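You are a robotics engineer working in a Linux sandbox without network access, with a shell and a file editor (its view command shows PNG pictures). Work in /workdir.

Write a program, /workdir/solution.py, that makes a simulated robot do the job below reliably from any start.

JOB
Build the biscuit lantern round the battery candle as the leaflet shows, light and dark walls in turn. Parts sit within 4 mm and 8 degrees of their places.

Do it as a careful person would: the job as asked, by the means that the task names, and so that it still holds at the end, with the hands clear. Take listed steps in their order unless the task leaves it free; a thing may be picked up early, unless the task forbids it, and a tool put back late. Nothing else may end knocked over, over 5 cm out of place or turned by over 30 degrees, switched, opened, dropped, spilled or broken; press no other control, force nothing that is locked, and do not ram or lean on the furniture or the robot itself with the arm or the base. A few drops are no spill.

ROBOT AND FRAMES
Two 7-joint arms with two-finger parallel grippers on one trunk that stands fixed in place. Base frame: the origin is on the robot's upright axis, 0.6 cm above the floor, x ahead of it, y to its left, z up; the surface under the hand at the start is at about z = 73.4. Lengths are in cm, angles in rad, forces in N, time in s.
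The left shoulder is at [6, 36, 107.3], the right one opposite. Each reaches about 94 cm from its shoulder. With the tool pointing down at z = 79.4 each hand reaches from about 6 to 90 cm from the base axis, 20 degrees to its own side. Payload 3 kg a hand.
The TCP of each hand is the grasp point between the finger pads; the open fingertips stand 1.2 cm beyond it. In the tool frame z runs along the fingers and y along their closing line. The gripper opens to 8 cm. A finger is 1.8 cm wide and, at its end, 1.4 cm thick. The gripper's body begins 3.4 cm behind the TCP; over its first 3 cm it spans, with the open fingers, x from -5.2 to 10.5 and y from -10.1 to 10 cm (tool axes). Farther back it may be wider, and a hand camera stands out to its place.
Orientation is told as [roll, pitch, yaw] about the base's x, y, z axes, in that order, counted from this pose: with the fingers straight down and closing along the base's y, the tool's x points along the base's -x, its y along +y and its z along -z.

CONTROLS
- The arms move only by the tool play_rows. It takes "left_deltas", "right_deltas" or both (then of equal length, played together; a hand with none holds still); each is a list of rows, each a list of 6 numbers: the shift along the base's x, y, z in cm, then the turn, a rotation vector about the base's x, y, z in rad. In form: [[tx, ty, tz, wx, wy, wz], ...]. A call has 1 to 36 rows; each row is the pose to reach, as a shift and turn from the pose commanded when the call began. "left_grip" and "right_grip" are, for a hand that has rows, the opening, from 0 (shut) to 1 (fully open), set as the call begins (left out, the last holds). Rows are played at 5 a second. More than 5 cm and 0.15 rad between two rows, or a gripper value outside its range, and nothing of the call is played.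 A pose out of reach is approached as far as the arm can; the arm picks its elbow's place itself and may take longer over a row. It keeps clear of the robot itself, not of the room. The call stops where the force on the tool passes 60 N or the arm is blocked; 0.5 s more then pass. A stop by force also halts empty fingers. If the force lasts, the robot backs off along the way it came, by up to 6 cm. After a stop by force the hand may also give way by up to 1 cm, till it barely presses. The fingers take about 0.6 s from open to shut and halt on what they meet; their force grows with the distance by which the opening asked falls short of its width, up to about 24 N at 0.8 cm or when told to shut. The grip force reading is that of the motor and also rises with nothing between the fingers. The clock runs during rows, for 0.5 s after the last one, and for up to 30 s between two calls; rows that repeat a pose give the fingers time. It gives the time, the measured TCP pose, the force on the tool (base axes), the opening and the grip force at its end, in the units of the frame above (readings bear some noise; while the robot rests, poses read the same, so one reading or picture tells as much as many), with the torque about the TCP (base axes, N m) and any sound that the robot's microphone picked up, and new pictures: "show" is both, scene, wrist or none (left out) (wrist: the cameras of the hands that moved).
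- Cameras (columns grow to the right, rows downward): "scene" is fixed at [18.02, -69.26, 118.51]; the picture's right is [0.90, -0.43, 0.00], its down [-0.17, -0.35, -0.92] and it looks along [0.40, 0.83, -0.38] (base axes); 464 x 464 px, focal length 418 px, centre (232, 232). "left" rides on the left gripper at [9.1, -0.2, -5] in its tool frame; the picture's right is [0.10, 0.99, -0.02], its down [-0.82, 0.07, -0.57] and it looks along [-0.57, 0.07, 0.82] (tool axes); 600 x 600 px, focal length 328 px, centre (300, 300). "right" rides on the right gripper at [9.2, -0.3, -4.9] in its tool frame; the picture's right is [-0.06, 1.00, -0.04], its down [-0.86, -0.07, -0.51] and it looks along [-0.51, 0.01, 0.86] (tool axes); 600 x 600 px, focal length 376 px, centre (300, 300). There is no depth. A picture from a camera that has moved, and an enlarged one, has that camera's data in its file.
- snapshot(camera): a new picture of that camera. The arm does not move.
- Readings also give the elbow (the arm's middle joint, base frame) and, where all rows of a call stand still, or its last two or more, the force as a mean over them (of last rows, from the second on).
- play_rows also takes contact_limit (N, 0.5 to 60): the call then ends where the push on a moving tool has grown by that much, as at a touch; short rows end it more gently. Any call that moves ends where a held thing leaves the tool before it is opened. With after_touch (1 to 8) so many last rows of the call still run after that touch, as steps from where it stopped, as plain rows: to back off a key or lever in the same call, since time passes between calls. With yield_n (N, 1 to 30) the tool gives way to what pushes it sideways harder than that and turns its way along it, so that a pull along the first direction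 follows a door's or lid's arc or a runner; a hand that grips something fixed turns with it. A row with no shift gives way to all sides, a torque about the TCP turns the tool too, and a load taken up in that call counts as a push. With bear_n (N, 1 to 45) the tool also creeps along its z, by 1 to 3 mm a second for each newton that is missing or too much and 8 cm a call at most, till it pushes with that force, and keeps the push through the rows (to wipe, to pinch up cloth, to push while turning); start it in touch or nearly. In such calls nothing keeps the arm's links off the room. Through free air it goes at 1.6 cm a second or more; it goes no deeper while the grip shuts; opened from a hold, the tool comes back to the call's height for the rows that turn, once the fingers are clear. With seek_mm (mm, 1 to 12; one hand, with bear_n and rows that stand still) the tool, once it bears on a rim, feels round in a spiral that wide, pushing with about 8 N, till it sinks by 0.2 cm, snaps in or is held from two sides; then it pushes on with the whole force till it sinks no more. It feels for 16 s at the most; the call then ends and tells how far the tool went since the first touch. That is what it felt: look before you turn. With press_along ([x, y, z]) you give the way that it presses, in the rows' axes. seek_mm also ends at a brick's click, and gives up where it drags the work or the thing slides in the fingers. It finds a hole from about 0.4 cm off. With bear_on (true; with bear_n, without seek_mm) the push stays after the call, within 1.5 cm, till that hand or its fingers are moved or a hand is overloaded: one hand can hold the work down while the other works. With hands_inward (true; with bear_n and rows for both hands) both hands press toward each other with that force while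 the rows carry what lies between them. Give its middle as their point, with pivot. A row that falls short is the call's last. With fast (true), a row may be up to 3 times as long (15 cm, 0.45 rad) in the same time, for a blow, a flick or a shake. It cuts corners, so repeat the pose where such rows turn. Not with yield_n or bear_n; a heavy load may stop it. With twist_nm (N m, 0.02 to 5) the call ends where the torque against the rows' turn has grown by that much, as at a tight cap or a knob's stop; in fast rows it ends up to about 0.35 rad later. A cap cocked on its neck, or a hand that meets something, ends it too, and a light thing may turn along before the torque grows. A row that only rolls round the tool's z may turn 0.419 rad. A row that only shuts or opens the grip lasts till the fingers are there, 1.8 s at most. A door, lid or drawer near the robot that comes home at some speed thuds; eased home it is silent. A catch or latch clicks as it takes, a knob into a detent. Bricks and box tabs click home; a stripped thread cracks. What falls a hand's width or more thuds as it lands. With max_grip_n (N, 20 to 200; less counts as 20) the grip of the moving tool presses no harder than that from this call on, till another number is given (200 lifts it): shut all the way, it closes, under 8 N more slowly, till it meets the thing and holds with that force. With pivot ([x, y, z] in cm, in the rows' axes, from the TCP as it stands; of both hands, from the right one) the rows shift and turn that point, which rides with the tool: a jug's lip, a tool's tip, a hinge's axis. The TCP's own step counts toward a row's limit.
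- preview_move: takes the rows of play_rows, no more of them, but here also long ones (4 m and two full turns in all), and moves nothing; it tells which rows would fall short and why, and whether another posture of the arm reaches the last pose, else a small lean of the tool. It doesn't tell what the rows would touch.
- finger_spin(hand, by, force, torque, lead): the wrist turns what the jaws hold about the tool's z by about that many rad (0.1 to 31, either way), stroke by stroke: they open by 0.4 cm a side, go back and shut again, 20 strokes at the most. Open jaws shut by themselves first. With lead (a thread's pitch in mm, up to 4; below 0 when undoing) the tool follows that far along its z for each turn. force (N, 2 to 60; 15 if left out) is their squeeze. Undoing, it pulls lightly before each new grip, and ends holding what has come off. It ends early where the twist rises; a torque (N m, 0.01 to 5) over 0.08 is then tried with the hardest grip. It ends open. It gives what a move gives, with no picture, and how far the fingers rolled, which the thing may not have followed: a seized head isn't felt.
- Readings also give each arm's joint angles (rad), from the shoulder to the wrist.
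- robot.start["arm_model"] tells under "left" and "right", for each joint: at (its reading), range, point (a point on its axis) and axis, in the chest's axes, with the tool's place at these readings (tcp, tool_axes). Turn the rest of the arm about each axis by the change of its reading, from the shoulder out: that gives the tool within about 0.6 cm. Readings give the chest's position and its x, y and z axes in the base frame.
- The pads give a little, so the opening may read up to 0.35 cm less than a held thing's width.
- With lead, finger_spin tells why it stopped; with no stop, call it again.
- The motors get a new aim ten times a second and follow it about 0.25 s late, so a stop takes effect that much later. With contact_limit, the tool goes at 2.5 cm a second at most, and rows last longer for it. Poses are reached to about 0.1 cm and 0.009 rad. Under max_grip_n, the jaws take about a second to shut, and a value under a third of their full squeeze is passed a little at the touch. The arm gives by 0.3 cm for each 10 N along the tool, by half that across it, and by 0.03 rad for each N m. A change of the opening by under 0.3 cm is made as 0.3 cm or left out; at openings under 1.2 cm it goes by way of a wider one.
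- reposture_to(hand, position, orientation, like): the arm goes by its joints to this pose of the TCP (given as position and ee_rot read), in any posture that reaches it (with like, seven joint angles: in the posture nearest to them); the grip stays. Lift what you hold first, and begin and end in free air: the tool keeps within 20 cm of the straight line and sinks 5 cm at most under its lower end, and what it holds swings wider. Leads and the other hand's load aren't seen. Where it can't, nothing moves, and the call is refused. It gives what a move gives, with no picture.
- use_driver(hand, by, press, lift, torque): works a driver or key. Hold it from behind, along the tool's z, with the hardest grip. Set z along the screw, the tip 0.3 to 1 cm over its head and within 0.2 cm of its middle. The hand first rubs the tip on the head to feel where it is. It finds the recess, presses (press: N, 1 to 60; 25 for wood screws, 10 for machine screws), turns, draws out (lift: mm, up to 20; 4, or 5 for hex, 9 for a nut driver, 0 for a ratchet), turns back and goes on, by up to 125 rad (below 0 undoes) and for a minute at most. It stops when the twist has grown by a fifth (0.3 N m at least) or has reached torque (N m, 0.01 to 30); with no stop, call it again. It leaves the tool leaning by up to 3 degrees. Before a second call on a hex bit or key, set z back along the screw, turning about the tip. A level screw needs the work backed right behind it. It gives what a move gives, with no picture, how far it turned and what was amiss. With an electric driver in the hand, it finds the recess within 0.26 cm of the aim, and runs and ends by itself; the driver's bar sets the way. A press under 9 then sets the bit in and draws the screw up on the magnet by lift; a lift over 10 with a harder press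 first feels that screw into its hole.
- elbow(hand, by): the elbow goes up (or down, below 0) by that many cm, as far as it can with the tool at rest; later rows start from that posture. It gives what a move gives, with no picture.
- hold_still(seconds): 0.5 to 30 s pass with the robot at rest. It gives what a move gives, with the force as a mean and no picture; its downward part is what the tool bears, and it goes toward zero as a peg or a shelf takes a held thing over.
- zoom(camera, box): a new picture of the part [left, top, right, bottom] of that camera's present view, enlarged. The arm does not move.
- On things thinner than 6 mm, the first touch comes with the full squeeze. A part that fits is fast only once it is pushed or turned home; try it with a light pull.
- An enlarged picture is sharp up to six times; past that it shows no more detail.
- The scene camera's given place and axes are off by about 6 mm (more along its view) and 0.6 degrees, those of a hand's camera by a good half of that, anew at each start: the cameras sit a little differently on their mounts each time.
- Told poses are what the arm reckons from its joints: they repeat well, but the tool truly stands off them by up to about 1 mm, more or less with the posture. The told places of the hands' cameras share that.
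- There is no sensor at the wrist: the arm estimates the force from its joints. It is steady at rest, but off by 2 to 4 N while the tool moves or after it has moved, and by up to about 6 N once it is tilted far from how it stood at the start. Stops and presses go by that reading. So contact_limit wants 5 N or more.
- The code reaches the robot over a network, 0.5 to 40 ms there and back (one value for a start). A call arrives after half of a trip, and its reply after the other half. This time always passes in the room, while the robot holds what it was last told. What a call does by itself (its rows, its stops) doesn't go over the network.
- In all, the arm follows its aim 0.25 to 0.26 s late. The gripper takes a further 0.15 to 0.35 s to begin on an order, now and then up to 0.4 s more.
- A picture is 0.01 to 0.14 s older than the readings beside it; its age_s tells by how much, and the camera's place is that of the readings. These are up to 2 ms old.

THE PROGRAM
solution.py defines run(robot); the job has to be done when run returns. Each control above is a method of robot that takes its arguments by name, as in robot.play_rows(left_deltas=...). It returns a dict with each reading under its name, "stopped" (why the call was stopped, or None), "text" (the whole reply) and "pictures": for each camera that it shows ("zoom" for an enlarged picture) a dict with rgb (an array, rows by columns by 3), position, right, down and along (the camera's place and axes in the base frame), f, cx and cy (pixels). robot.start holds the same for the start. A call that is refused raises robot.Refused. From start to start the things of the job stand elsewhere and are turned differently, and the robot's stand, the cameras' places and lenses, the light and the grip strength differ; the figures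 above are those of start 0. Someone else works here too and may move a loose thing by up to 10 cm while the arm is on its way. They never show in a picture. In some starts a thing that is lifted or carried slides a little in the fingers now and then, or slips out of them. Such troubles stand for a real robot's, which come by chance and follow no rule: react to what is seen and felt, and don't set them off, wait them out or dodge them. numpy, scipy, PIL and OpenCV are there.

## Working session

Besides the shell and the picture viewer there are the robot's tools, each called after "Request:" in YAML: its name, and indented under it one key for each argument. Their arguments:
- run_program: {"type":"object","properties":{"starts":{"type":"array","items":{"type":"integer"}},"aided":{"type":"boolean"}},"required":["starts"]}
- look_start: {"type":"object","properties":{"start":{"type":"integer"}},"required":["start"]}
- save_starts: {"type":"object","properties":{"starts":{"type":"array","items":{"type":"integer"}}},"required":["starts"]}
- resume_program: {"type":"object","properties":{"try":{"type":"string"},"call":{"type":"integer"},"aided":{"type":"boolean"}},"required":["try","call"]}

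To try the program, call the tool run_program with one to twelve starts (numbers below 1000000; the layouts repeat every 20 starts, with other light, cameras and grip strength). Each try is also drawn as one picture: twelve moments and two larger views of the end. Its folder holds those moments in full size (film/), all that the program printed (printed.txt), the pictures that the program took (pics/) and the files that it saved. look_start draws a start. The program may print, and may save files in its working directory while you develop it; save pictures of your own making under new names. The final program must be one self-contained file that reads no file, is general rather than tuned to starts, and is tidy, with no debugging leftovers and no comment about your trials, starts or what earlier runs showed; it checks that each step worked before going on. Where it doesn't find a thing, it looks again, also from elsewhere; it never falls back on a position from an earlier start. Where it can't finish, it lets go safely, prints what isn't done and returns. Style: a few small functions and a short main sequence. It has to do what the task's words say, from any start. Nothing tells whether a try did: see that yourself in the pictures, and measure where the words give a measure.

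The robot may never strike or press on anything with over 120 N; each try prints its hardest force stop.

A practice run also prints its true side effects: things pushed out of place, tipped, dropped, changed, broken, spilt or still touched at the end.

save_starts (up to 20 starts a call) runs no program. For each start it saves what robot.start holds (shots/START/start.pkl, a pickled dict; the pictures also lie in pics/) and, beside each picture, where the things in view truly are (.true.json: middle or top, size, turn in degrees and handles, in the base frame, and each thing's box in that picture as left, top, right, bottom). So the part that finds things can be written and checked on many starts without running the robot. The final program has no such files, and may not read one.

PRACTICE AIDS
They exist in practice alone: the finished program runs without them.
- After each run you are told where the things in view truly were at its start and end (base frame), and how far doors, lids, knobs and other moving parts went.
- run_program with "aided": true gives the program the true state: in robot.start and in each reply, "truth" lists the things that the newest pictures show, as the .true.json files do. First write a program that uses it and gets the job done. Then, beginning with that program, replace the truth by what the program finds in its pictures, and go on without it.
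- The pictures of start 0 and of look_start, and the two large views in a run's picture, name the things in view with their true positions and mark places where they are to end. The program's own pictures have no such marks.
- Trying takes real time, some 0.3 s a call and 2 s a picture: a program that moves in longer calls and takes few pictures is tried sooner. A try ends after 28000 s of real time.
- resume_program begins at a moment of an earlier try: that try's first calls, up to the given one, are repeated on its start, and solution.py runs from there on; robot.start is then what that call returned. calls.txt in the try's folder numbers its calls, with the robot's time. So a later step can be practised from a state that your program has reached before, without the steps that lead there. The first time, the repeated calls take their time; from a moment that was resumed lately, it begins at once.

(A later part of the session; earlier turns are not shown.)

```bash
cd /workdir && cat src/a_geometry.py src/b_parts.py src/e_arm.py src/f_setup.py
```

```text
import functools
import itertools
from collections import Counter
from dataclasses import dataclass

import cv2
import numpy as np
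from numpy.linalg import inv, norm
from scipy import ndimage, optimize
from scipy.spatial import cKDTree
from scipy.spatial.transform import Rotation

X, Y, Z = np.eye(3)
DOWN = np.diag([-1.0, 1, -1, 1])
TABLE = 73.4


class Trouble(Exception):
    """A step did not go as planned."""


# ---------------------------------------------------------------- geometry

def frame(shift=(0, 0, 0), turn=(0, 0, 0)):
    """4 x 4 pose from a shift and a rotation vector, or a stack of poses from stacks of them."""
    shift, turn = np.broadcast_arrays(np.asarray(shift, float), np.asarray(turn, float))
    pose = np.zeros(shift.shape[:-1] + (4, 4))
    pose[..., :3, :3] = Rotation.from_rotvec(turn.reshape(-1, 3).copy()).as_matrix().reshape(shift.shape + (3,))
    pose[..., :3, 3], pose[..., 3, 3] = shift, 1
    return pose


def turn_of(pose):
    return Rotation.from_matrix(pose[..., :3, :3].reshape(-1, 3, 3)).as_rotvec().reshape(pose.shape[:-2] + (3,))


def twist_of(pose):
    return np.r_[pose[:3, 3], turn_of(pose)]


def moved(pose, points):
    return np.asarray(points) @ np.swapaxes(pose[..., :3, :3], -1, -2) + pose[..., None, :3, 3]


def raised(pose, height):
    return frame(np.multiply.outer(height, Z)) @ pose


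def spun(angle, axis=Z):
    return frame(turn=np.multiply.outer(angle, axis))


def unit(vectors):
    return vectors / np.maximum(norm(vectors, axis=-1, keepdims=True), 1e-9)


def swing(a, b):
    """Shortest rotation vector that takes the direction a to b."""
    axis = np.cross(a, b)
    return unit(axis) * np.arctan2(norm(axis, axis=-1), np.sum(a * b, axis=-1))[..., None]


def circle(count):
    return np.arange(count) * 2 * np.pi / count


def lathe(profile, sides=32):
    """Vertex grid of a solid turned from an anticlockwise (radius, height) outline; a flat faces x."""
    radius, height = np.array(profile, float).T[:, :, None]
    angle = (np.arange(sides + 1) + 0.5) * 2 * np.pi / sides
    radius = radius / np.cos(np.pi / sides)
    return np.stack([radius * np.cos(angle), radius * np.sin(angle), height + 0 * angle], axis=-1)


def box(low, high):
    low, high = np.array(low, float), np.array(high, float)
    return (lathe([(0, -1), (1, -1), (1, 1), (0, 1)], 4) + 1) / 2 * (high - low) + low


class Shape:
    """Solids as triangles, points on their edges (with the two faces' normals) and points on their faces."""

    def __init__(self, *grids, spacing=0.25):
        triangles, edges, skin = [], [], []
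        for solid, grid in enumerate(grids):
            a, b = grid[:, :-1], grid[:, 1:]
            c, d = np.roll(b, -1, axis=0), np.roll(a, -1, axis=0)
            normals = unit(np.cross(c - a, d - b))
            for i, j in np.argwhere(norm(normals, axis=-1) > 0.5):
                p, q, r, s, normal = a[i, j], b[i, j], c[i, j], d[i, j], normals[i, j]
                triangles += [(p, q, r), (p, r, s)]
                for end, other in (q, normals[i - 1, j]), (s, normals[i, j - 1]):
                    edges += [(p + t * (end - p), unit(end - p), normal, other)
                              for t in self.steps(norm(end - p), spacing)]
                skin += [np.r_[(p + u * (q - p)) * (1 - v) + (s + u * (r - s)) * v, normal, solid]
                         for v in self.steps(norm(s - p), spacing)
                         for u in self.steps(norm((q - p) * (1 - v) + (r - s) * v), spacing)]
        self.triangles, self.edges, self.skin = np.array(triangles), np.array(edges), np.array(skin)
        self.corners = np.unique(self.triangles.reshape(-1, 3).round(4), axis=0)
        self.points = np.vstack([self.corners, self.edges[:, 0], self.skin[:, :3]])
        self.middle = (self.corners.min(axis=0) + self.corners.max(axis=0)) / 2
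        self.radius = norm(self.corners - self.middle, axis=1).max()

    @staticmethod
    def steps(length, spacing):
        count = int(np.ceil(length / spacing - 1e-6))
        return (np.arange(count) + 0.5) / max(count, 1)

    def outline(self, pose, eye, screens=()):
        """Edge points that show from eye, their directions, and the outward normal of those on the silhouette."""
        point, along, first, second = np.swapaxes(self.edges, 0, 1)
        sight = moved(inv(pose), [eye]) - point
        facing = np.sum(first * sight, axis=1) > 0, np.sum(second * sight, axis=1) > 0
        rim = facing[0] != facing[1]
        crease = (np.sum(first * second, axis=1) < 0.3) | (abs((first - second) @ pose[2, :3]) > 0.55)
        keep = np.flatnonzero(rim | crease & facing[0])
        keep = keep[~hidden(eye, moved(pose, point[keep]), np.vstack([moved(pose, self.triangles), *screens]))]
        return point[keep], along[keep], (unit(first + second) * rim[:, None])[keep]


def hidden(eye, points, triangles):
    """Which points lie behind one of the triangles, seen from eye."""
    corners = triangles - eye
    sides = np.cross(np.roll(corners, -1, axis=1), np.roll(corners, -2, axis=1))
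    volume = np.sum(sides[:, 0] * corners[:, 0], axis=1)
    real = abs(volume) > 1e-4
    u, v, w = np.swapaxes(sides[real] / volume[real, None, None], 0, 1) @ (points - eye).T
    return ((u >= 0) & (v >= 0) & (w >= 0) & (u + v + w > 1.002)).any(axis=0)


# ---------------------------------------------------------------- the kit (cm, at scale 1; z = 0 is a part's foot)

FLOOR, RAIL, SLOT, WALL_HEIGHT = 1.82, 3.0, 4.8, 8.77
BOARD_MIDDLE, BOARD_HALF, BOARD_THICKNESS = np.array([-2, 0]), np.array([17.5, 31]), 1.2
PLUG, DECK, TUBE, RING_HEIGHT = 0.8, 1.4, 6.6, 1.3


def disc(radius, low, high, sides=32):
    return lathe([(0, low), (radius, low), (radius, high), (0, high)], sides)


def ring(radius):
    return [lathe([(0.85, 0), (radius - 0.06, 0), (radius, 0.06), (radius, 1.24), (radius - 0.06, 1.3), (0.85, 1.3)])]


def crescent():
    angle = np.linspace(-1, 1, 25)[:, None]
    outer = 1.98 * (np.sin(2.26 * angle) * X - np.cos(2.26 * angle) * Z) + 4.78 * Z
    inner = 1.54 * (np.sin(1.71 * angle) * X - np.cos(1.71 * angle) * Z) + 5.78 * Z
    return [np.array([outer + 0.34 * Y, outer - 0.34 * Y, inner - 0.34 * Y, inner + 0.34 * Y]), disc(0.28, 0, 2.8, 12)]


WALL = [box((-2.29, -0.3, 0), (2.29, 0.3, WALL_HEIGHT))]
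SOLIDS = {
    "holders": [box((x + side - 0.3, y - 2, 0), (x + side + 0.3, y + 2, 1.4))
                for x in (-10.4, -2.6, 5.2) for y in (16.4, 25) for side in (-0.66, 0.66)]
    + [disc(1.1, 0, 1.4, 12) + [-14.5, -26.5, 0]],
    "base": [lathe([(5.135, FLOOR), (5.608, FLOOR), (5.608, RAIL), (5.305, RAIL), (5.135, 2.83)], 6),
             lathe([(3.992, FLOOR), (4.468, FLOOR), (4.468, 2.84), (4.308, RAIL), (3.992, RAIL)], 6),
             lathe([(1.915, FLOOR), (2.353, FLOOR), (2.353, 2.39), (2.04, 2.39), (1.915, 2.265)]),
             disc(6.39, 1.19, FLOOR, 6), disc(8, 0, 1.19, 48)],
    "candle": [lathe([(0, 0), (1.8, 0), (1.8, 1.74), (1.72, 1.82), (0, 1.82)]),
               lathe([(0, 1.82), (0.22, 1.82), (0.4, 2.4), (0.28, 2.95), (0.05, 3.5), (0, 3.5)], 12)],
    "star wall": WALL,
    "arch wall": WALL,
    "roof": [disc(5.99, PLUG, DECK, 6), disc(4.3, 0, PLUG, 6),
             lathe([(0.35, DECK), (0.7, DECK), (0.7, 6.48), (0.58, TUBE), (0.43, TUBE), (0.35, 6.5)], 20)],
    "large ring": ring(2.8),
    "small ring": ring(2.1),
    "dome": [lathe([(0.83, 0), (1.66, 0), (1.77, 0.55), (1.73, 1.15), (1.48, 1.75), (1.1, 2.2), (0.83, 2.2)])],
    "crescent": crescent(),
}
# Colour of a face that looks up: log of green against white, of red against green, of green against blue.
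TONES = {"base": (-0.1, 0.02, 0.02), "candle": (-0.15, 0.04, 0.04), "star wall": (-0.39, 0.24, 0.63),
         "arch wall": (-1.29, 0.39, 0.45), "roof": (-0.4, 0.22, 0.61), "large ring": (-1.3, 0.39, 0.41),
         "small ring": (-0.34, 0.22, 0.62), "dome": (-0.52, 0.31, -0.06), "crescent": (-0.3, 0.2, 1.12)}
# Grips: height on the part, how much higher the fingers may still take it, and the headings of the hand.
ROUND, FACES, EDGES = circle(24), circle(2), circle(2) + np.pi / 2
WALL_GRIPS, RING_GRIPS = [(7.8, 0.4, FACES), (7.5, 1.35, EDGES)], [(0.65, 1.3, ROUND)]
GRIPS = {"candle": [(1.9, 0.6, ROUND), (2.3, 0.2, ROUND), (0.9, 0.4, ROUND)], "star wall": WALL_GRIPS,
         "arch wall": WALL_GRIPS, "roof": [(4.6, 1.0, ROUND)], "large ring": RING_GRIPS, "small ring": RING_GRIPS,
         "dome": [(0.75, 1.05, ROUND)], "crescent": [(4.1, 0.4, FACES), (4.78, 1.35, EDGES)]}
# Seats: the part that bears it, its offset there, the headings that count, how deep it goes in,
# and how far it may slide home by itself.
SEATS = {"candle": ("base", (FLOOR + 0.08) * Z, ROUND, 0.5, 0.1),
         "star wall": ("base", FLOOR * Z - SLOT * X, circle(3), RAIL - FLOOR, 0.1),
         "arch wall": ("base", FLOOR * Z + SLOT * X, circle(3), RAIL - FLOOR, 0.1),
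         "roof": ("base", (FLOOR + WALL_HEIGHT - 0.68) * Z, circle(6), 0.68, 0.1),
         "large ring": ("roof", DECK * Z, ROUND, TUBE - DECK, 1.1),
         "small ring": ("roof", (DECK + RING_HEIGHT) * Z, ROUND, TUBE - DECK - RING_HEIGHT, 1.1),
         "dome": ("roof", (DECK + 2 * RING_HEIGHT) * Z, ROUND, TUBE - DECK - 2 * RING_HEIGHT, 1.1),
         "crescent": ("roof", (TUBE - 2.3) * Z, circle(1), 2.3, 0.6)}
FLAT = "star wall", "arch wall", "crescent"
STEPS = ["candle"] + 3 * ["star wall"] + 3 * ["arch wall"] + ["roof", "large ring", "small ring", "dome", "crescent"]


@dataclass(eq=False)
class Thing:
    kind: str
    shape: Shape
    pose: np.ndarray

    @property
    def middle(self):
        return moved(self.pose, [self.shape.middle])[0]


# ---------------------------------------------------------------- the arms

FINGER = Shape(box((-0.9, 0, -0.7), (0.9, 1.4, 1.2)), box((-1, 0.2, -3.4), (1, 2.4, -0.7)), spacing=0.8)
PALM = Shape(box((-2.3, -10.2, -5), (2.3, 10.2, -3.4)), box((-5.4, -1.8, -8), (-2.3, 1.8, -3.9)), spacing=0.95)
WRIST = Shape(box((-3.2, -10.2, -9.7), (3.2, 10.2, -5)), disc(5, -28, -9.7, 8), spacing=2.5)
CAMERA = Shape(box((-1.9, -2, -3.4), (2.5, 2, 1.1)), box((-6, -0.8, -5), (-1.9, 0.8, -1)), spacing=1.0)


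class Arm:
    """One arm with its gripper and hand camera."""

    def __init__(self, robot, side):
        self.robot, self.side, self.sign = robot, side, 1 if side == "left" else -1
        self.model = {key: np.array(value) for key, value in robot.start["arm_model"][side].items()}
        self.chest = np.array(robot.start["chest position"])
        self.shoulder = self.chest + self.model["point"][0]
        self.home = frame(self.shoulder + [36, 8 * self.sign, 0]) @ DOWN
        self.read(robot.start)
        picture = robot.start["pictures"][side]
        camera = frame(picture["position"])
        camera[:3, :3] = np.transpose([picture["right"], picture["down"], picture["along"]])
        self.mount = inv(self.pose) @ frame(camera[:3, 3], turn_of(camera))
        self.f, self.width, self.white = picture["f"], len(picture["rgb"]), np.full(3, 180.0)
        self.aim, self.other, self.held, self.hold = self.pose, None, None, None

    def read(self, reply):
        turn = Rotation.from_euler("xyz", reply[self.side + "_ee_rot"]).as_rotvec()
        self.pose = frame(reply[self.side + "_position"], turn) @ DOWN
        self.joints = np.array(reply[self.side + "_joint angles"])
        self.gap, self.squeeze = reply[self.side + "_finger_gap"], reply[self.side + "_finger_force"]

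    def points(self, gap):
        """Points all over the hand, in the tool's frame."""
        finger = FINGER.points + gap / 2 * Y
        return np.vstack([finger, finger * [1, -1, 1], PALM.points, WRIST.points, CAMERA.points + self.mount[:3, 3]])

    def screen(self, pose, gap):
        finger = FINGER.triangles + gap / 2 * Y
        return moved(pose, np.vstack([finger, finger * [1, -1, 1], PALM.triangles, WRIST.triangles]))

    def bearing(self, point):
        return np.arctan2(point[..., 1] - self.shoulder[1], point[..., 0] - self.shoulder[0])

    def split(self, pose):
        """Place, lean and heading of the tool; the heading is counted within the wrist's range."""
        lean = swing(-Z, pose[..., :3, 2])
        middle = self.bearing(pose[..., :3, 3] - 20 * pose[..., :3, 2]) + self.sign * self.model["range"][6].mean()
        heading = (turn_of(frame(turn=-lean) @ pose @ DOWN)[..., 2] - middle + np.pi) % (2 * np.pi) - np.pi + middle
        return np.concatenate([pose[..., :3, 3], lean, heading[..., None]], axis=-1)

    def forward(self, joints):
        """Tool poses, and the joints' axes and places, for rows of joint angles."""
        pose, axes, points = frame(np.tile(self.chest, (len(joints), 1))), [], []
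        for angle, axis, point in zip((joints - self.model["at"]).T, unit(self.model["axis"]), self.model["point"]):
            axes.append(pose[:, :3, :3] @ axis)
            points.append(moved(pose, [point])[:, 0])
            pose = pose @ frame(point, angle[:, None] * axis) @ frame(-point)
        tool = frame(self.model["tcp"])
        tool[:3, :3] = self.model["tool_axes"].T
        return pose @ tool, np.array(axes), np.array(points)

    def solve(self, poses):
        """Which poses are reached, elbow up and with room to spare, and points along the arm in each of them."""
        low, high = (self.model["range"] + [0.2, -0.2]).T
        low[3] = 0.85
        bearing = self.bearing(poses[:, :3, 3])
        joints = np.tile([0, 0.4, 0, 1.7, 0, 1.0, 0], (len(poses), 1))
        joints[:, 0], joints[:, 6] = -self.sign * bearing, self.sign * (self.split(poses)[:, 6] - bearing)
        for _ in range(18):
            pose, axes, points = self.forward(joints)
            error = np.c_[(poses - pose)[:, :3, 3] / 30, turn_of(poses @ inv(pose))]
            jacobian = np.concatenate([np.cross(axes, pose[:, :3, 3] - points) / 30, axes], axis=2).transpose(1, 2, 0)
            jacobian[:, :, 2] *= 0.3
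            back = jacobian.transpose(0, 2, 1)
            change = (back @ np.linalg.solve(jacobian @ back + 0.003 * np.eye(6), error[..., None]))[..., 0]
            joints = np.clip(joints + np.clip(change, -0.4, 0.4) * [1, 1, 0.3, 1, 1, 1, 1], low, high)
        hand = moved(poses, [[0, 0, -15], [0, 7, -6], [0, -7, -6], [7, 0, -6], [0, 0, 0]])
        limbs = np.concatenate([np.linspace(points[3], points[5], 6, axis=1), hand], axis=1)
        return norm(error, axis=1) < 0.003, limbs, joints

    def path(self, stops, pace):
        """Poses, one for each row, from the first stop through the others at up to pace cm a row."""
        stops, rows = self.split(np.array(stops)), []
        for start, way in zip(stops, np.diff(stops, axis=0)):
            count = int(np.ceil(max(0.1, norm(way[:3]) / pace, (norm(way[3:6]) + abs(way[6])) / 0.14)))
            rows += [start + way * (i + 1) / count for i in range(count)]
        rows = np.array(rows)
        return frame(rows[:, :3], rows[:, 3:6]) @ spun(rows[:, 6]) @ DOWN

    def play(self, goals, pace, gap=None, **options):
        """Play rows through the goals; gives the reason why they were not reached, or None."""
        poses = self.path([self.aim, *goals], pace)
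        if gap is not None:
            options[self.side + "_grip"] = float(np.clip(gap / 8, 0, 1))
        for rows in np.array_split(poses, (len(poses) + 35) // 36):
            deltas = np.c_[(rows - self.aim)[:, :3, 3], turn_of(rows @ inv(self.aim))]
            reply = self.robot.play_rows(**{self.side + "_deltas": deltas.tolist()}, **options)
            self.read(reply)
            if self.held:
                self.held.pose = self.pose @ self.hold
            miss = twist_of(inv(rows[-1]) @ self.pose)
            if reply["stopped"] or norm(miss[:3]) > 0.5 or norm(miss[3:]) > 0.04:
                self.aim = self.pose
                return reply["stopped"] or "it fell short"
            self.aim = rows[-1] @ frame(0.2 * miss[:3], 0.2 * miss[3:])
        return None

    def move(self, *goals, pace=4.0, **options):
        reason = self.play(goals, pace, **options)
        if reason:
            raise Trouble(f"the {self.side} arm stopped: {reason}")

    def jaws(self, gap):
        self.read(self.robot.play_rows(**{self.side + "_deltas": [[0] * 6], self.side + "_grip": float(min(gap / 8, 1))}))

    def feel(self):
        """Mean squeeze of the jaws once they have come to rest."""
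        forces = []
        for _ in range(3):
            self.read(self.robot.hold_still(seconds=0.5))
            forces.append(self.squeeze)
        return np.mean(forces[1:])

    def pinch(self, width):
        """Grip with a few newtons; gives whether the jaws bear on something of about this width.

        Jaws that stall more than half a millimetre from the opening asked squeeze hard, which crushes biscuit.
        A change of 0.22 cm is made as 0.3 cm, so they bear on the part without being asked to pass its width."""
        if width < 1:
            return self.pinch_thin(width)
        self.jaws(width + 0.55)
        firm = 0
        while firm < 2 and self.gap > 0.94 * width + 0.3:
            self.jaws(self.gap - 0.3)
            self.jaws(self.gap - 0.22)
            firm += self.feel() > 0.9
            if firm == 2:
                return True
            self.jaws(self.gap + 0.5)
        return False

    def pinch_thin(self, width):
        """The jaws move by whole millimetres: stir them till they stand where that takes them just past the width."""
        rng, asked = np.random.default_rng(0), max(width - 0.015, 0.57)
        self.jaws(1.15)
        for attempt in range(60):
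            if abs((self.gap - max(asked, 0.59)) % 0.1 - 0.07) < 0.016 + 0.0005 * attempt:
                self.jaws(self.gap + 0.5)
                self.feel()
                self.jaws(asked)
                if self.feel() > max(0.6, 1.1 - 0.015 * attempt):
                    return True
            self.jaws(rng.uniform(0.85, 0.95) if self.gap > 1.03 else rng.uniform(1.1, 1.19))
        return False

    def picture(self, target=None, radius=None):
        """The hand camera's whole view, or an enlarged one of a ball round the target."""
        camera, window = self.pose @ self.mount, [0, 0, self.width, self.width]
        if target is not None:
            local = moved(inv(camera), [target])[0]
            half = int(np.clip(radius * norm(local) / local[2] ** 2 * self.f, self.width / 12, self.width / 2))
            u, v = np.clip(local[:2] / local[2] * self.f + self.width / 2, half, self.width - half).astype(int).tolist()
            window = [u - half, v - half, u + half, v + half]
        picture = self.robot.zoom(camera=self.side, box=window)["pictures"]["zoom"]
        return View(picture, camera, self.white, [arm.screen(arm.pose, arm.gap) for arm in (self, self.other)])

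    def facing(self, target, turned, distance):
        """Poses, turned so from pointing down, in which the camera sees the target clear of the fingers."""
        return frame(target) @ turned @ DOWN @ frame(-self.mount[:3, 3] - distance * unit(Z - 0.38 * X))

    def vantage(self, target, heading, distance, lean=0.0):
        """Reachable pose that shows the target to the camera; the tool leans outward as far as it has to."""
        across = np.cross(unit((target - self.shoulder) * [1, 1, 0]), Z)
        poses = self.facing(target, spun(np.arange(lean, 1.0, 0.1), across) @ spun(heading), distance)
        return poses[np.argmax(self.solve(poses)[0])]

    def park(self):
        """Go aside, and take the elbow-up posture again if the arm has strayed from it."""
        if norm(self.aim - self.home) > 1:
            self.play([raised(self.aim, max(0, self.home[2, 3] - self.aim[2, 3] - 8))], 4)
            if self.play([self.home], 4) or abs(self.joints[2]) > 0.4:
                self.reposture(self.home)

    def reposture(self, pose):
        angles = Rotation.from_matrix((pose @ DOWN)[:3, :3]).as_euler("xyz")
        self.read(self.robot.reposture_to(hand=self.side, position=pose[:3, 3].tolist(), orientation=angles.tolist(),
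                                          like=self.solve(pose[None])[2][0].tolist()))
        self.aim = self.pose


# ---------------------------------------------------------------- finding the base and truing the cameras

def spot_base(view, height):
    """How well the white double ring of the base shows on a level plane at this height, where, and how large."""
    cell, best = 0.25, (0, None, 1)
    ground = np.stack(np.meshgrid(np.arange(30, 105, cell), np.arange(-45, 50, cell), height, indexing="ij"), -1)[:, :, 0]
    pixels = view.project(ground)
    blue = ndimage.gaussian_filter(view.colours(pixels)[..., 2] * view.shows(pixels), 1.2)
    spread = np.sqrt(ndimage.uniform_filter(blue ** 2, 61) - ndimage.uniform_filter(blue, 61) ** 2 + 0.002)
    radius = np.hypot(*np.mgrid[-30:31, -30:31]) * cell
    for size in np.arange(0.84, 1.13, 0.02):
        pattern = np.interp(radius / size, [1.5, 2.1, 2.7, 3.5, 4.2, 4.8, 5.5, 6.5], [0, 0.8, 0, 0, 1, 0.6, 1, 0])
        score = cv2.filter2D(blue, -1, (pattern - pattern.mean()) / pattern.std() / pattern.size) / spread
        best = max(best, (score.max(), ground.reshape(-1, 3)[score.argmax()], size), key=lambda found: found[0])
    return best


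def seek_base(arms):
    """Rough place of the base's rails, from one outlook after another till they show clearly."""
    for ahead, aside, heading in (50, 26, 0.5), (56, 12, 0.1), (48, 30, 0), (62, 24, 1.0):
        found = []
        for arm in arms:
            arm.other.park()
            arm.move(frame([ahead, arm.sign * aside, 108], -arm.sign * heading * Z) @ DOWN)
            found.append(spot_base(arm.picture(), TABLE + 4))
        score, place, _ = max(found, key=lambda spot: spot[0])
        if score > 0.6:
            return place
    raise Trouble("the base was not found")


def sight_base(view, shape, height):
    """Pose of a base of scale 1 that fits this picture, or None."""
    score, place, size = spot_base(view, height)
    if score < 0.4:
        return None
    place = view.pose[:3, 3] + (place - view.pose[:3, 3]) / size
    give = np.diag([0.4, 0.4, 0, 0.01, 0.01, 0.07])
    give[:3, 2] = 0.03 * (place - view.pose[:3, 3])
    starts = frame(place - 2.6 * Z) @ spun(np.radians([-24, -12, 0, 12, 24]))
    pose, quality = max((fit(shape, start, [view], give) for start in starts), key=lambda found: found[1])
    pose, quality = fit(shape, max(pose @ spun(circle(6)), key=np.trace), [view], give)
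    return pose if quality > 0.6 else None


def sight_all_round(arm, shape, place):
    """(Arm, tool pose, base as the camera sees it) from several sides; the rails also give the camera's white."""
    rails = moved(spun(circle(6)), [[5.45, y, RAIL] for y in range(-2, 3)]).reshape(-1, 3)
    sightings, whites = [], []
    arm.other.park()
    for heading, distance, lean in (1.2, 25, 0), (0, 42, 0), (0, 30, 0.55), (0, 23, 0), (-1.5, 36, 0.4), (-2.9, 25, 0):
        arm.play([arm.vantage(place, arm.bearing(place) + arm.sign * heading, distance, lean)] * 3, pace=4)
        view = arm.picture(place - Z, 11)
        pose = sight_base(view, shape, place[2])
        if pose is not None:
            sightings.append((arm, arm.pose, inv(view.pose) @ pose))
            whites.append(view.colours(view.project(moved(pose, rails))) * view.white)
    if len(sightings) < 3:
        raise Trouble("the base does not show clearly")
    arm.white = np.percentile(np.vstack(whites), 75, axis=0)
    return sightings


def true_up(arms, sightings):
    """Pose and scale of the base on which the sightings agree once the cameras' mounts are corrected."""
    def errors(x):
        mounts = {arm: arm.mount @ frame(fix[:3], fix[3:]) for arm, fix in zip(arms, x[5:].reshape(2, 6))}
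        misses = [twist_of(inv(frame(x[:3], x[3] * Z)) @ tool @ mounts[arm] @ frame(seen[:3, 3] * x[4], turn_of(seen)))
                  for arm, tool, seen in sightings]
        return np.r_[np.ravel(misses / np.repeat([0.03, 0.0015], 3)), x[5:] / np.repeat([0.3, 0.006] * 2, 3)]

    arm, tool, seen = sightings[0]
    start = np.r_[twist_of(tool @ arm.mount @ seen)[[0, 1, 2, 5]], 1, np.zeros(12)]
    x = optimize.least_squares(errors, start, loss="soft_l1", f_scale=1.5, x_scale="jac").x
    if np.percentile(abs(errors(x)), 85) > 6:
        raise Trouble("the views of the base do not agree")
    for arm, fix in zip(arms, x[5:].reshape(2, 6)):
        arm.mount = arm.mount @ frame(fix[:3], fix[3:])
    return frame(x[:3], x[3] * Z), x[4]
```

```bash
cd /workdir && cat src/g_bench.py src/h_plan.py
```

```text
# ---------------------------------------------------------------- what stands where

STILL, SLIDING = np.diag([0.1, 0.1, 0.04, 0.01, 0.01, 0.03]), np.diag([0.2, 0.2, 0.02, 0.001, 0.001, 0.03])
LEANING = np.diag([0.25, 0.25, 0.15, 0.1, 0.1, 0.08])


class Bench:
    """The two arms, the board, and the parts that lie loose or are built in."""

    def __init__(self, arms):
        place, shape = seek_base(arms), Shape(*SOLIDS["base"])
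        self.board, self.scale = true_up(arms, [seen for arm in arms[::-1] for seen in sight_all_round(arm, shape, place)])
        self.shapes = {kind: Shape(*[solid * self.scale for solid in solids]) for kind, solids in SOLIDS.items()}
        self.holders, self.base = (Thing(kind, self.shapes[kind], self.board) for kind in ("holders", "base"))
        self.arms, self.built, self.loose, self.surveys = arms, [self.base], [], 0

    def without(self, *things):
        return [thing for thing in [self.holders] + self.built + self.loose if thing not in things]

    def refit(self, thing, views, give, tries=1):
        """Put the thing's model where the views show it; gives how well they do, or 0 if they do not."""
        screens = [moved(near.pose, near.shape.triangles) for near in self.without(thing)
                   if norm(near.middle - thing.middle) < near.shape.radius + 9]
        rng, quality = np.random.default_rng(0), -1
        for spread in [0] + [1.5] * (tries - 1):
            found = fit(thing.shape, nudged(thing.pose, give @ rng.normal(0, spread, 6)), views, give, screens)
            if found[1] > quality + 0.02:
                pose, quality = found
            if quality > 0.7:
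                break
        colour = likeness(thing.kind, thing.shape, pose, views)
        if quality < (0.42 if colour > 0.1 else 0.6):
            return 0
        change = pose @ inv(thing.pose)
        for rider in self.built[self.built.index(thing):] if thing in self.built else [thing]:
            rider.pose = change @ rider.pose
        return quality * (colour + 1e-3) ** 0.3

    def survey(self):
        """Look over the whole board with both cameras, each time from other places, and find the loose parts."""
        views, turn = [], 0.45 * np.sin(2.0 * self.surveys)
        self.surveys += 1
        for arm in sorted(self.arms, key=lambda arm: -norm(arm.aim - arm.home)):
            arm.other.park()
            for x, y, heading in (-4, 3, 0), (-10, 22, 0), (-12, 20, -1.57), (8, 18, -1.57):
                arm.play([arm.vantage(moved(self.board, [[x, y * arm.sign, 0]])[0], (heading + turn) * arm.sign, 37)] * 2, pace=4)
                views.append(arm.picture())
        self.detect(views)

    def detect(self, views):
        sheets, found, self.loose = Survey(views, self.board), [], []
        for fallen in False, True:
            for kind in dict.fromkeys(self.missing()):
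                shape = self.shapes[kind]
                poses = rests(kind, shape, -BOARD_THICKNESS * self.scale, fallen)
                for _, pose in sheets.peaks(kind, shape, poses, 4 * STEPS.count(kind)):
                    part = Thing(kind, shape, pose)
                    near = sorted(views, key=lambda view: norm(view.pose[:3, 3] - part.middle) - 99 * view.shows(view.project(part.middle)))
                    standing = pose[2, 2] > 0.999 and not fallen and shape.radius > 3.2
                    found.append((self.refit(part, near[:4], SLIDING * 1.5 if standing else LEANING), part))
            self.loose = []
            for merit, part in sorted(found, key=lambda entry: -entry[0]):
                if merit > 0.4 and part.kind in self.missing() and not any(overlap(part, thing) for thing in self.without()):
                    self.loose.append(part)

    def missing(self):
        return list((Counter(STEPS) - Counter(thing.kind for thing in self.without())).elements())


def overlap(part, thing):
    """Whether much of the part lies inside the thing."""
    points, skin = moved(inv(thing.pose) @ part.pose, part.shape.points[::10]), thing.shape.skin
    distance, nearest = cKDTree(skin[:, :3]).query(points)
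    return np.mean((distance < 1) & (np.sum((points - skin[nearest, :3]) * skin[nearest, 3:6], axis=1) < 0.3 * distance - 0.15)) > 0.08 \
        or norm(part.middle - thing.middle) < 0.5


class Relief:
    """Height of the bench at each place: as it is, and widened by a margin and by what may stand beyond the board."""
    CELL, HALF = 0.2, 300

    def __init__(self, bench, things):
        self.board = bench.board
        self.places = (np.indices((2 * self.HALF,) * 2).transpose(1, 2, 0) - self.HALF) * self.CELL
        beyond = abs(self.places - BOARD_MIDDLE * bench.scale) - BOARD_HALF * bench.scale
        self.outside = beyond.max(axis=2)
        ground = np.where(self.outside < 0.2, 0, -BOARD_THICKNESS * bench.scale)
        tops = np.full(ground.shape, -9.0)
        for thing in things:
            np.maximum.at(tops, *self.cells(moved(thing.pose, thing.shape.points)))
        leaflet = np.minimum((beyond[..., 0] - 2) * 1.4, 27) - 99 * (self.places[..., 0] < 0)
        wares = np.where(beyond[..., 1] > 2.5, 8.5, -9)
        self.near = np.maximum(ground + 0.1, ndimage.maximum_filter(tops, 3) + 0.2)
        self.wide = np.max([ground, ndimage.maximum_filter(tops, 11) + 0.6, leaflet, wares], axis=0)

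    def cells(self, points):
        x, y, z = np.moveaxis(moved(inv(self.board), points), -1, 0)
        return tuple(np.clip(a / self.CELL + self.HALF + 0.5, 0, 2 * self.HALF - 1).astype(int) for a in (x, y)), z

    def rise(self, poses, points):
        """How far the points have to rise, in each pose, to be well clear of everything."""
        cells, height = self.cells(moved(poses, points))
        return (self.wide[cells] - height).max(axis=-1)

    def strain(self, poses, points):
        """How far the points have to rise, in each pose, to be just clear, and how awkward the pose is then."""
        cells, height = self.cells(moved(poses, points))
        rise = (self.near[cells] - height).max(axis=1, initial=0)
        crowding = np.clip(self.wide[cells] - height - rise[:, None], 0, 1).mean(axis=1)
        return rise, 0.5 * rise + 3 * np.sqrt(crowding) + 1.2 * np.arccos(np.clip(-poses[:, 2, 2], -1, 1))

    def free_spots(self):
        """Poses, in the board's frame, at the most open places on it."""
        room = np.minimum(ndimage.distance_transform_edt(self.near < 0.5) * self.CELL, 2 - self.outside)
        order = np.argsort(-(room * (room == ndimage.maximum_filter(room, 25))).ravel())[:3]
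        return np.vstack([frame([*place, 0]) @ spun(circle(12)) for place in self.places.reshape(-1, 2)[order]])


# ---------------------------------------------------------------- planning

PITCHES = np.radians([0, 10, -10, 20, -20, 28, -28, 36, -36, 45, -45, 55, -55])
OPENING, LETTING_GO = 1.0, 0.6


@dataclass
class Site:
    """Where a part is to go: poses on the thing that bears it, how deep it goes in, how far it may slide home."""
    bearer: Thing
    seats: np.ndarray
    depth: float = 0.0
    slide: float = 0.1


def site_for(bench, kind):
    bearer, offset, headings, depth, slide = SEATS[kind]
    bearer = next(thing for thing in bench.built if thing.kind == bearer)
    seats = spun(headings + turn_of(inv(bearer.pose) @ bench.base.pose)[2]) @ frame(offset * bench.scale)
    if kind in FLAT:
        seats = np.vstack([seats @ spun(np.pi / 2), seats @ spun(-np.pi / 2)])
    taken = [inv(bearer.pose) @ thing.pose for thing in bench.built if thing.kind == kind]
    free = [all(norm((seat - pose)[:3, 3]) > 2 for pose in taken) for seat in seats]
    return Site(bearer, seats[free], depth * bench.scale, slide)


def width_of(part, tool):
    """Width of the part where it is gripped, along that axis of its own on which the jaws close."""
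    corners = part.shape.corners[part.shape.corners[:, 2] > (2 * DECK if part.kind == "roof" else -1)]
    return np.ptp(corners[:, np.argmax(abs(tool[:3, 1] @ part.pose[:3, :3]))])


def best_ending(arm, relief, site, holds, costs, width):
    """(Cost, index of the hold, seat) of the easiest way to bring a part so held to one of the site's seats."""
    ends = site.bearer.pose @ site.seats[:, None] @ inv(holds)
    rise, cost = np.swapaxes([relief.strain(tools, arm.points(width + LETTING_GO)) for tools in ends], 0, 1)
    cost = cost + costs + 0.08 * abs(arm.split(ends)[..., 6] - arm.bearing(ends[..., :3, 3]))
    options = np.argwhere((rise <= site.slide) & (ends[..., 2, 2] < -0.35))
    options = options[np.argsort(cost[tuple(options.T)])]
    for first in range(0, len(options), 200):
        batch = options[first:first + 200]
        for seat, hold in batch[arm.solve(ends[tuple(batch.T)])[0]]:
            return cost[seat, hold], hold, site.seats[seat]
    return np.inf, None, None


def plan(bench, part, site, ignored=()):
    """(Cost, arm, tool pose for the grip, seat) of the easiest way to take the part to the site, or None."""
    relief, routes = Relief(bench, bench.without(part, *ignored)), []
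    for arm, (height, slack, headings) in itertools.product(bench.arms, GRIPS[part.kind]):
        tools = part.pose @ frame(height * bench.scale * Z) @ spun(headings)[:, None] @ DOWN @ spun(PITCHES, Y)
        tools = tools[(tools[..., 2, 2] < -0.5) & (abs(tools[..., 2, 1]) < 0.25)]
        if len(tools) == 0 or arm.sign * part.middle[1] < -22:
            continue
        width = width_of(part, tools[0])
        rise, costs = relief.strain(tools, arm.points(width + OPENING))
        tools = raised(tools, rise)
        costs += 0.08 * abs(arm.split(tools)[:, 6] - arm.bearing(part.middle)) - 0.01 * arm.sign * part.middle[1]
        costs += abs(tools[:, 2, 1]) + 2 * (headings is EDGES)
        free = (rise <= slack) & arm.solve(tools)[0]
        if free.any():
            cost, index, seat = best_ending(arm, relief, site, inv(tools[free]) @ part.pose, costs[free], width)
            routes += [(cost, arm, tools[free][index], seat)] * (index is not None)
    return min(routes, key=lambda route: route[0], default=None)


def blocker(bench, part, site):
    """One of the fewest loose neighbours without which the part could be taken to the site, or None."""
    near = [other for other in bench.loose if 0 < norm(other.middle - part.middle) < 14]
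    near.sort(key=lambda other: norm(other.middle - part.middle))
    for count in 1, 2, 3:
        for others in itertools.combinations(near[:5], count):
            if plan(bench, part, site, others):
                return others[0]
    return None


def outlook(bench, arm, part, end, hold):
    """Pose from which the other arm, well clear of this one, best sees the part on its way into the seat."""
    watcher, pose = arm.other, raised(end, 2) @ hold
    target, points = moved(pose, [part.shape.middle])[0], moved(pose, part.shape.edges[::8, 0])
    headings = watcher.sign * np.radians(np.arange(-95, 40, 15))
    turned = (spun(headings)[:, None] @ spun([-0.45, -0.7], Y)).reshape(-1, 4, 4)
    poses = np.vstack([watcher.facing(target, turned, distance) for distance in (36, 43, 50, 58)] + [[watcher.home]])
    reached, limbs, _ = watcher.solve(poses)
    worker = arm.solve(arm.path([arm.aim, raised(end, 12), end], 4))[1].reshape(-1, 3)
    apart = cKDTree(worker).query(np.concatenate([limbs, (2 * limbs + limbs[-1]) / 3], axis=1))[0].min(axis=1)
    screens = np.vstack([arm.screen(end, width_of(part, part.pose @ inv(hold))) + 2 * Z]
                        + [moved(thing.pose, thing.shape.triangles) for thing in bench.without(part) if "wall" in thing.kind])
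    eyes, own = (poses @ watcher.mount)[:, :3, 3], unit((end @ arm.mount)[:3, 3] - target)
    worth = np.array([np.mean(~hidden(eye, points, screens)) for eye in eyes]) + 0.05
    worth *= (0.3 + norm(np.cross(unit(eyes - target), own), axis=1)) / np.sqrt(norm(eyes - target, axis=1))
    worth *= reached & (apart > 19) & (poses[:, 2, 3] > bench.board[2, 3] + 22)
    return poses[np.argmax(worth[:-1])] if worth[:-1].any() else watcher.home
```

```bash
cd /workdir && cat src/i_job.py dev/log.py sv.py ed.py
```

```text
# ---------------------------------------------------------------- handling

def travel(bench, arm, goal, gap=None):
    """Take the hand, and what it holds, over everything on the bench to above the goal."""
    points = arm.points(max(arm.gap, gap or 0))
    if arm.held:
        points = np.vstack([points, moved(arm.hold, arm.held.shape.points[::3])])
    way = arm.path([arm.aim, arm.aim, goal], 1.5)
    height = np.max(way[:, 2, 3] + Relief(bench, bench.without(arm.held)).rise(way, points)) + 1.5
    start, end = (raised(pose, max(0, height - pose[2, 3])) for pose in (arm.aim, goal))
    arm.move(start, start, start, end, end, pace=3, gap=gap)


def inspect(bench, part):
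    """Views of the part from close by and two sides, to which its model is fitted."""
    arm = min(bench.arms, key=lambda arm: norm(arm.shoulder - part.middle))
    arm.other.park()
    if abs(arm.joints[2]) > 0.7:
        arm.park()
    views = []
    for heading in -1.5, 0:
        goal = arm.vantage(part.middle, arm.bearing(part.middle) + arm.sign * heading, 26)
        travel(bench, arm, goal, gap=8)
        views.append(arm.picture(part.middle, part.shape.radius + 2))
    if not bench.refit(part, views, LEANING, tries=6):
        raise Trouble(f"the {part.kind} is not where it was seen")
    return views


def pick(bench, arm, part, tool, views):
    """Check from just above that the part is still there, take it and lift it."""
    hold, width = inv(tool) @ part.pose, width_of(part, tool)
    above = moved(part.pose, part.shape.corners)[:, 2].max() + 2.5 - tool[2, 3]
    arm.move(raised(tool, above), raised(tool, above), pace=1.5)
    view = arm.picture()
    if not bench.refit(part, [view], STILL) or not bench.refit(part, views + [view], STILL):
        raise Trouble(f"the {part.kind} has moved")
    tool = frame((part.pose @ inv(hold) - tool)[:3, 3] * [1, 1, 0]) @ tool
    arm.move(tool, tool, pace=0.5, contact_limit=12)
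    if not arm.pinch(width):
        arm.jaws(width + OPENING)
        raise Trouble(f"the grip on the {part.kind} failed")
    arm.held, arm.hold = part, inv(arm.pose) @ part.pose
    arm.move(raised(tool, 2.5), pace=0.6)


def locate(bench, arm, site):
    """See with both cameras how the part lies in the fingers and where its bearer stands."""
    part = arm.held
    mouth = site.bearer.pose[:3, 3] if site.depth else part.middle
    radius = norm(part.middle - mouth) / 2 + 7
    views = [arm.picture(), arm.other.picture((part.middle + mouth) / 2, radius)]
    if site.depth:
        bench.refit(site.bearer, views, SLIDING if site.bearer is bench.base else STILL, tries=4)
    axes, lever = arm.pose[:3, :3], part.pose[:3, 3] - arm.pose[:3, 3]
    give = np.block([[axes, np.cross(axes.T, lever).T], [0 * axes, axes]]) * [0.25, 0.06, 0.3, 0.015, 0.06, 0.015]
    if not bench.refit(part, views, give, tries=12):
        raise Trouble(f"the {part.kind} does not show in the fingers")
    arm.hold = inv(arm.pose) @ part.pose


def place(bench, arm, site, seat):
    """Line the held part up over the seat, lower it, and let go once the cameras show that it has gone in."""
    def tool(height):
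        return raised(site.bearer.pose @ seat @ inv(arm.hold), height)

    part = arm.held
    travel(bench, arm, tool(site.depth + 1))
    locate(bench, arm, site)
    for _ in range(4):
        arm.move(tool((arm.pose - tool(0))[2, 3]), tool(site.depth + 0.8), tool(site.depth + 0.8), pace=1)
        locate(bench, arm, site)
        short = Relief(bench, bench.without(part)).strain(tool(0)[None], arm.points(arm.gap + LETTING_GO))[0][0]
        arm.move(tool(site.depth + 0.35), pace=0.3)
        arm.play([tool(short - 0.05)] * 2, pace=0.2, contact_limit=8)
        locate(bench, arm, site)
        if (arm.pose - tool(short))[2, 3] < 0.25:
            return let_go(arm)
        arm.move(raised(arm.aim, (tool(site.depth + 0.8) - arm.aim)[2, 3]), pace=0.5)
    raise Trouble(f"the {part.kind} does not go into its seat")


def let_go(arm):
    part, arm.held = arm.held, None
    arm.jaws(width_of(part, arm.pose) + LETTING_GO)
    above = moved(part.pose, part.shape.corners)[:, 2].max() + 2.5 - arm.aim[2, 3]
    arm.move(arm.aim, raised(arm.aim, above), raised(arm.aim, above), pace=0.6)


def seated(bench, arm, part, site, seat):
    """Whether the cameras show the part, let go, in its seat."""
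    views = [arm.picture(), arm.other.picture(part.middle, 9)]
    if site.depth:
        bench.refit(site.bearer, views, SLIDING if site.bearer is bench.base else STILL)
    part.pose = site.bearer.pose @ seat
    if not bench.refit(part, views, 1.5 * STILL, tries=4):
        return False
    miss = twist_of(inv(site.bearer.pose @ seat) @ part.pose)
    return norm(miss[:3]) < 0.35 and norm(miss[3:]) < 0.12


def transfer(bench, part, site):
    """Take the part to the site; where there is no room or reach for that, first set it or a neighbour aside."""
    views = inspect(bench, part)
    route = plan(bench, part, site)
    if route is None:
        aside = Site(bench.holders, Relief(bench, bench.without()).free_spots())
        first = blocker(bench, part, site) or (part if site.depth else None)
        if first is None:
            raise Trouble(f"the {part.kind} cannot be gripped where it is")
        transfer(bench, first, aside)
        return False
    _, arm, tool, seat = route
    arm.other.park()
    travel(bench, arm, tool, gap=width_of(part, tool) + OPENING)
    hold = inv(tool) @ part.pose
    arm.other.move(outlook(bench, arm, part, raised(site.bearer.pose @ seat @ inv(hold), site.depth), hold), gap=8)
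    pick(bench, arm, part, tool, views)
    place(bench, arm, site, seat)
    if not seated(bench, arm, part, site, seat):
        raise Trouble(f"the {part.kind} does not sit right")
    travel(bench, arm, arm.aim)
    return True


def stand_back(bench):
    """Set down what a hand still holds and lift both hands clear."""
    for arm in bench.arms:
        if arm.held and arm.feel() > 0.35:
            relief = Relief(bench, bench.without(arm.held))
            site = Site(bench.holders, relief.free_spots(), slide=1.0)
            seat = best_ending(arm, relief, site, arm.hold[None], 0, arm.gap)[2]
            goal = bench.board @ seat @ inv(arm.hold)
            travel(bench, arm, goal)
            arm.play([goal], pace=0.4, contact_limit=8)
            let_go(arm)
        arm.held = None
        travel(bench, arm, arm.aim)


def add(bench, kind):
    """Build one part of this kind in, looking afresh and trying again after any trouble."""
    trouble = None
    for _ in range(8):
        try:
            if trouble or all(part.kind != kind for part in bench.loose):
                bench.survey()
            trouble = None
            parts = [part for part in bench.loose if part.kind == kind]
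            if not parts:
                raise Trouble(f"no {kind} was found")
            site = site_for(bench, kind)
            part = min(parts, key=lambda part: (plan(bench, part, site) or [99])[0])
            if transfer(bench, part, site):
                bench.loose.remove(part)
                return bench.built.append(part)
        except Trouble as error:
            trouble = error
            print(f"Trouble: {error}")
            stand_back(bench)
    raise trouble or Trouble(f"no room could be made for the {kind}")


def run(robot):
    left, right = arms = [Arm(robot, "left"), Arm(robot, "right")]
    left.other, right.other = right, left
    steps = list(STEPS)
    try:
        bench = Bench(arms)
        while steps:
            add(bench, steps[0])
            steps.pop(0)
        print("The lantern is built.")
    except (Trouble, robot.Refused) as error:
        print(f"Not done: {', '.join(steps)} ({error})")
    for arm in arms:
        arm.park()


# ======== development harness
import pickle,time,traceback
np.set_printoptions(precision=2,suppress=True,linewidth=200)
_J=[];_o=[None];_T=[0];_n=[0];_R=[];_V=[];_last=[None];_np=[0]
def L(*a): print(f'{_T[0]:6.1f} c{_n[0]}',*a,file=_o[0],flush=True)
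def tw(T): x=twist_of(T);return '['+' '.join(f'{v:.2f}' for v in x[:3])+' | '+' '.join(f'{v:.1f}' for v in np.degrees(x[3:]))+']'
class Spy:
    def __init__(s,r): s.r=r;s.start=r.start;s.Refused=r.Refused
    def __getattr__(s,n):
        def f(**k):
            d=getattr(s.r,n)(**k);_n[0]+=1;_T[0]=d.get('time_s',_T[0])
            if 'time_s' in d: _last[0]=d
            snd=[l for l in d['text'].split('\n') if 'sound' in l.lower() or 'thud' in l.lower()]
            if max(d.get('left_finger_force',0),d.get('right_finger_force',0))>6.5 and max(_J[-1][4]['left_finger_force'],_J[-1][4]['right_finger_force'])<6.5: L('SQUEEZE',[d[a+b] for a in('left','right') for b in('_finger_gap','_finger_force')])
            if 'time_s' in d: _J.append((_n[0],d['time_s'],n,{q:v for q,v in k.items() if 'deltas' not in q},{q:v for q,v in d.items() if q[:4] in('left','righ')}))
            if n=='reposture_to': L('REPOSTURE',k['hand'],_J[-2][4][k['hand']+'_joint angles'],d[k['hand']+'_joint angles'],d['stopped'])
            if snd: L('SOUND',snd)
            return d
        return f
def wrap(owner,name,after=None,before=None):
    get=(lambda:owner[name]) if isinstance(owner,dict) else (lambda:getattr(owner,name));f=get()
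    def g(*a,**k):
        b=before(*a,**k) if before else None
        r=f(*a,**k)
        if after: after(r,b,*a,**k)
        return r
    if isinstance(owner,dict): owner[name]=g
    else: setattr(owner,name,g)
G=globals();_fits=[]
def _pic(v,b,arm,*a):
    v.id=len(_V);_V.append(dict(call=_n[0],side=arm.side,pose=v.pose,f=v.f,cx=v.centre[0]+.5,cy=v.centre[1]+.5,white=v.white,screens=[s.astype(np.float32) for s in v.screens],jpg=cv2.imencode('.jpg',v.rgb[...,::-1].astype(np.uint8),[1,97,cv2.IMWRITE_JPEG_SAMPLING_FACTOR,cv2.IMWRITE_JPEG_SAMPLING_FACTOR_444])[1]))
wrap(Arm,'picture',_pic)
wrap(G,'fit',lambda r,b,*a,**k:_fits.append(r))
wrap(G,'likeness',lambda r,b,kind,shape,pose,*a:_fits.append((pose,r)))
def _rb(bench,t,*a,**k): _fits.clear();return t.pose,[(x.kind,x.pose) for x in bench.without(t)]
def _ra(r,b,bench,t,views,give,*a,**k):
    if t not in bench.without(): return
    pose=_fits[-1][0];q=max(f[1] for f in _fits[:-1])
    _R.append(dict(kind=t.kind,before=b[0],after=pose,others=b[1],views=[v.id for v in views],give=give,r=r,q=q))
    d=frame(t.shape.middle);D=np.eye(4);D[:3,:3]=pose[:3,:3]@b[0][:3,:3].T;D[:3,3]=(pose@d-b[0]@d)[:3,3]
    L(f'   fit#{len(_R)-1} {t.kind} q{q:.2f} col{_fits[-1][1]:.2f} n{len(_fits)-1}',tw(D),'' if r else 'FAIL')
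wrap(Bench,'refit',_ra,_rb)
def _play(r,b,arm,goals,pace,gap=None,**k):
    if r or k: L('  play',arm.side,k,'miss',tw(inv(goals[-1])@arm.pose),'gap',arm.gap,arm.squeeze,'F',np.array(_last[0][arm.side+'_wrist_force']),r or '')
    if r: L('  TEXT',[l for l in _last[0]['text'].split('\n') if l[:4] not in('left','righ','time','ches')],arm.split(arm.pose),_last[0][arm.side+'_joint angles'])
wrap(Arm,'play',_play)
def _plan(r,b,bench,part,site,*a):
    if not r: return L('plan',part.kind,None,f'{time.process_time()-b:.1f}s')
    c,arm,tool,seat=r;L('plan',part.kind,f'cost {c:.2f}',arm.side,arm.split(tool),arm.split(site.bearer.pose@seat@inv(part.pose)@tool),f'{time.process_time()-b:.1f}s')
wrap(G,'plan',_plan,lambda *a:time.process_time())
def _det(r,b,bench,views):
    _R.append(dict(kind='survey',views=[v.id for v in views],others=[(x.kind,x.pose) for x in bench.without()],built=[(x.kind,x.pose) for x in bench.built]))
    L(f'survey#{len(_R)-1}',[(p.kind[:5],*p.middle.round(1).tolist(),int(np.degrees(np.arccos(min(1,p.pose[2,2]))))) for p in bench.loose],'MISSING' if bench.missing() else '',bench.missing())
wrap(Bench,'detect',_det)
wrap(G,'locate',lambda r,b,bench,arm,*a,**k:L('  slip',tw(arm.hold@inv(b))),lambda bench,arm,*a,**k:arm.hold)
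wrap(G,'seated',lambda r,b,bench,arm,part,site,seat:L('SEATED' if r else 'NOT SEATED',part.kind,tw(inv(site.bearer.pose@seat)@part.pose)))
wrap(Arm,'feel',lambda r,b,arm:L('  feel',arm.gap,round(r,1)))
wrap(Arm,'pinch',lambda r,b,arm,w:L('PINCH',f'{w:.2f}',arm.gap,arm.squeeze,r,f'{_T[0]-b:.0f}s'),lambda *a:_T[0])
_B=[]
wrap(Bench,'__init__',lambda r,b,s,*a:(_B.append(s),L('base',tw(s.board),s.scale,[a.white for a in s.arms])))
wrap(Trouble,'__init__',lambda r,b,s,*a:L('TROUBLE',*a))
_run=run
def run(robot):
    _o[0]=open('log.txt','w');t0=time.time()
    try: _run(Spy(robot))
    except Exception: print(traceback.format_exc()[-900:])
    pickle.dump(dict(J=_J,R=_R,V=_V,s=_B[0].scale if _B else 1,board=_B[0].board if _B else None),open('log.pkl','wb'))
    L('real',time.time()-t0,'cpu',time.process_time())
import sys,re
# short view of a log: plans, troubles, walls in surveys
for l in open(sys.argv[1]):
    if 'survey#' in l: print(l[:22],re.findall(r"\('(?:%s)[^)]*\)"%(sys.argv[2] if sys.argv[2:] else 'star|arch'),l),l[l.rindex(')]')+2:].strip())
    elif re.search('TROUBLE|SEATED|FAIL|SOUND|TEXT|SQUEEZE',l) and 'None' not in l: print(l.rstrip()[:170])
def sub(f,a,b):
    s=open(f).read(); assert s.count(a)==1,(f,s.count(a),a); open(f,'w').write(s.replace(a,b))
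def between(f,a,b,new):
    s=open(f).read(); i=s.index(a); j=s.index(b,i+1) if b else len(s); open(f,'w').write(s[:i]+new+s[j:])
```

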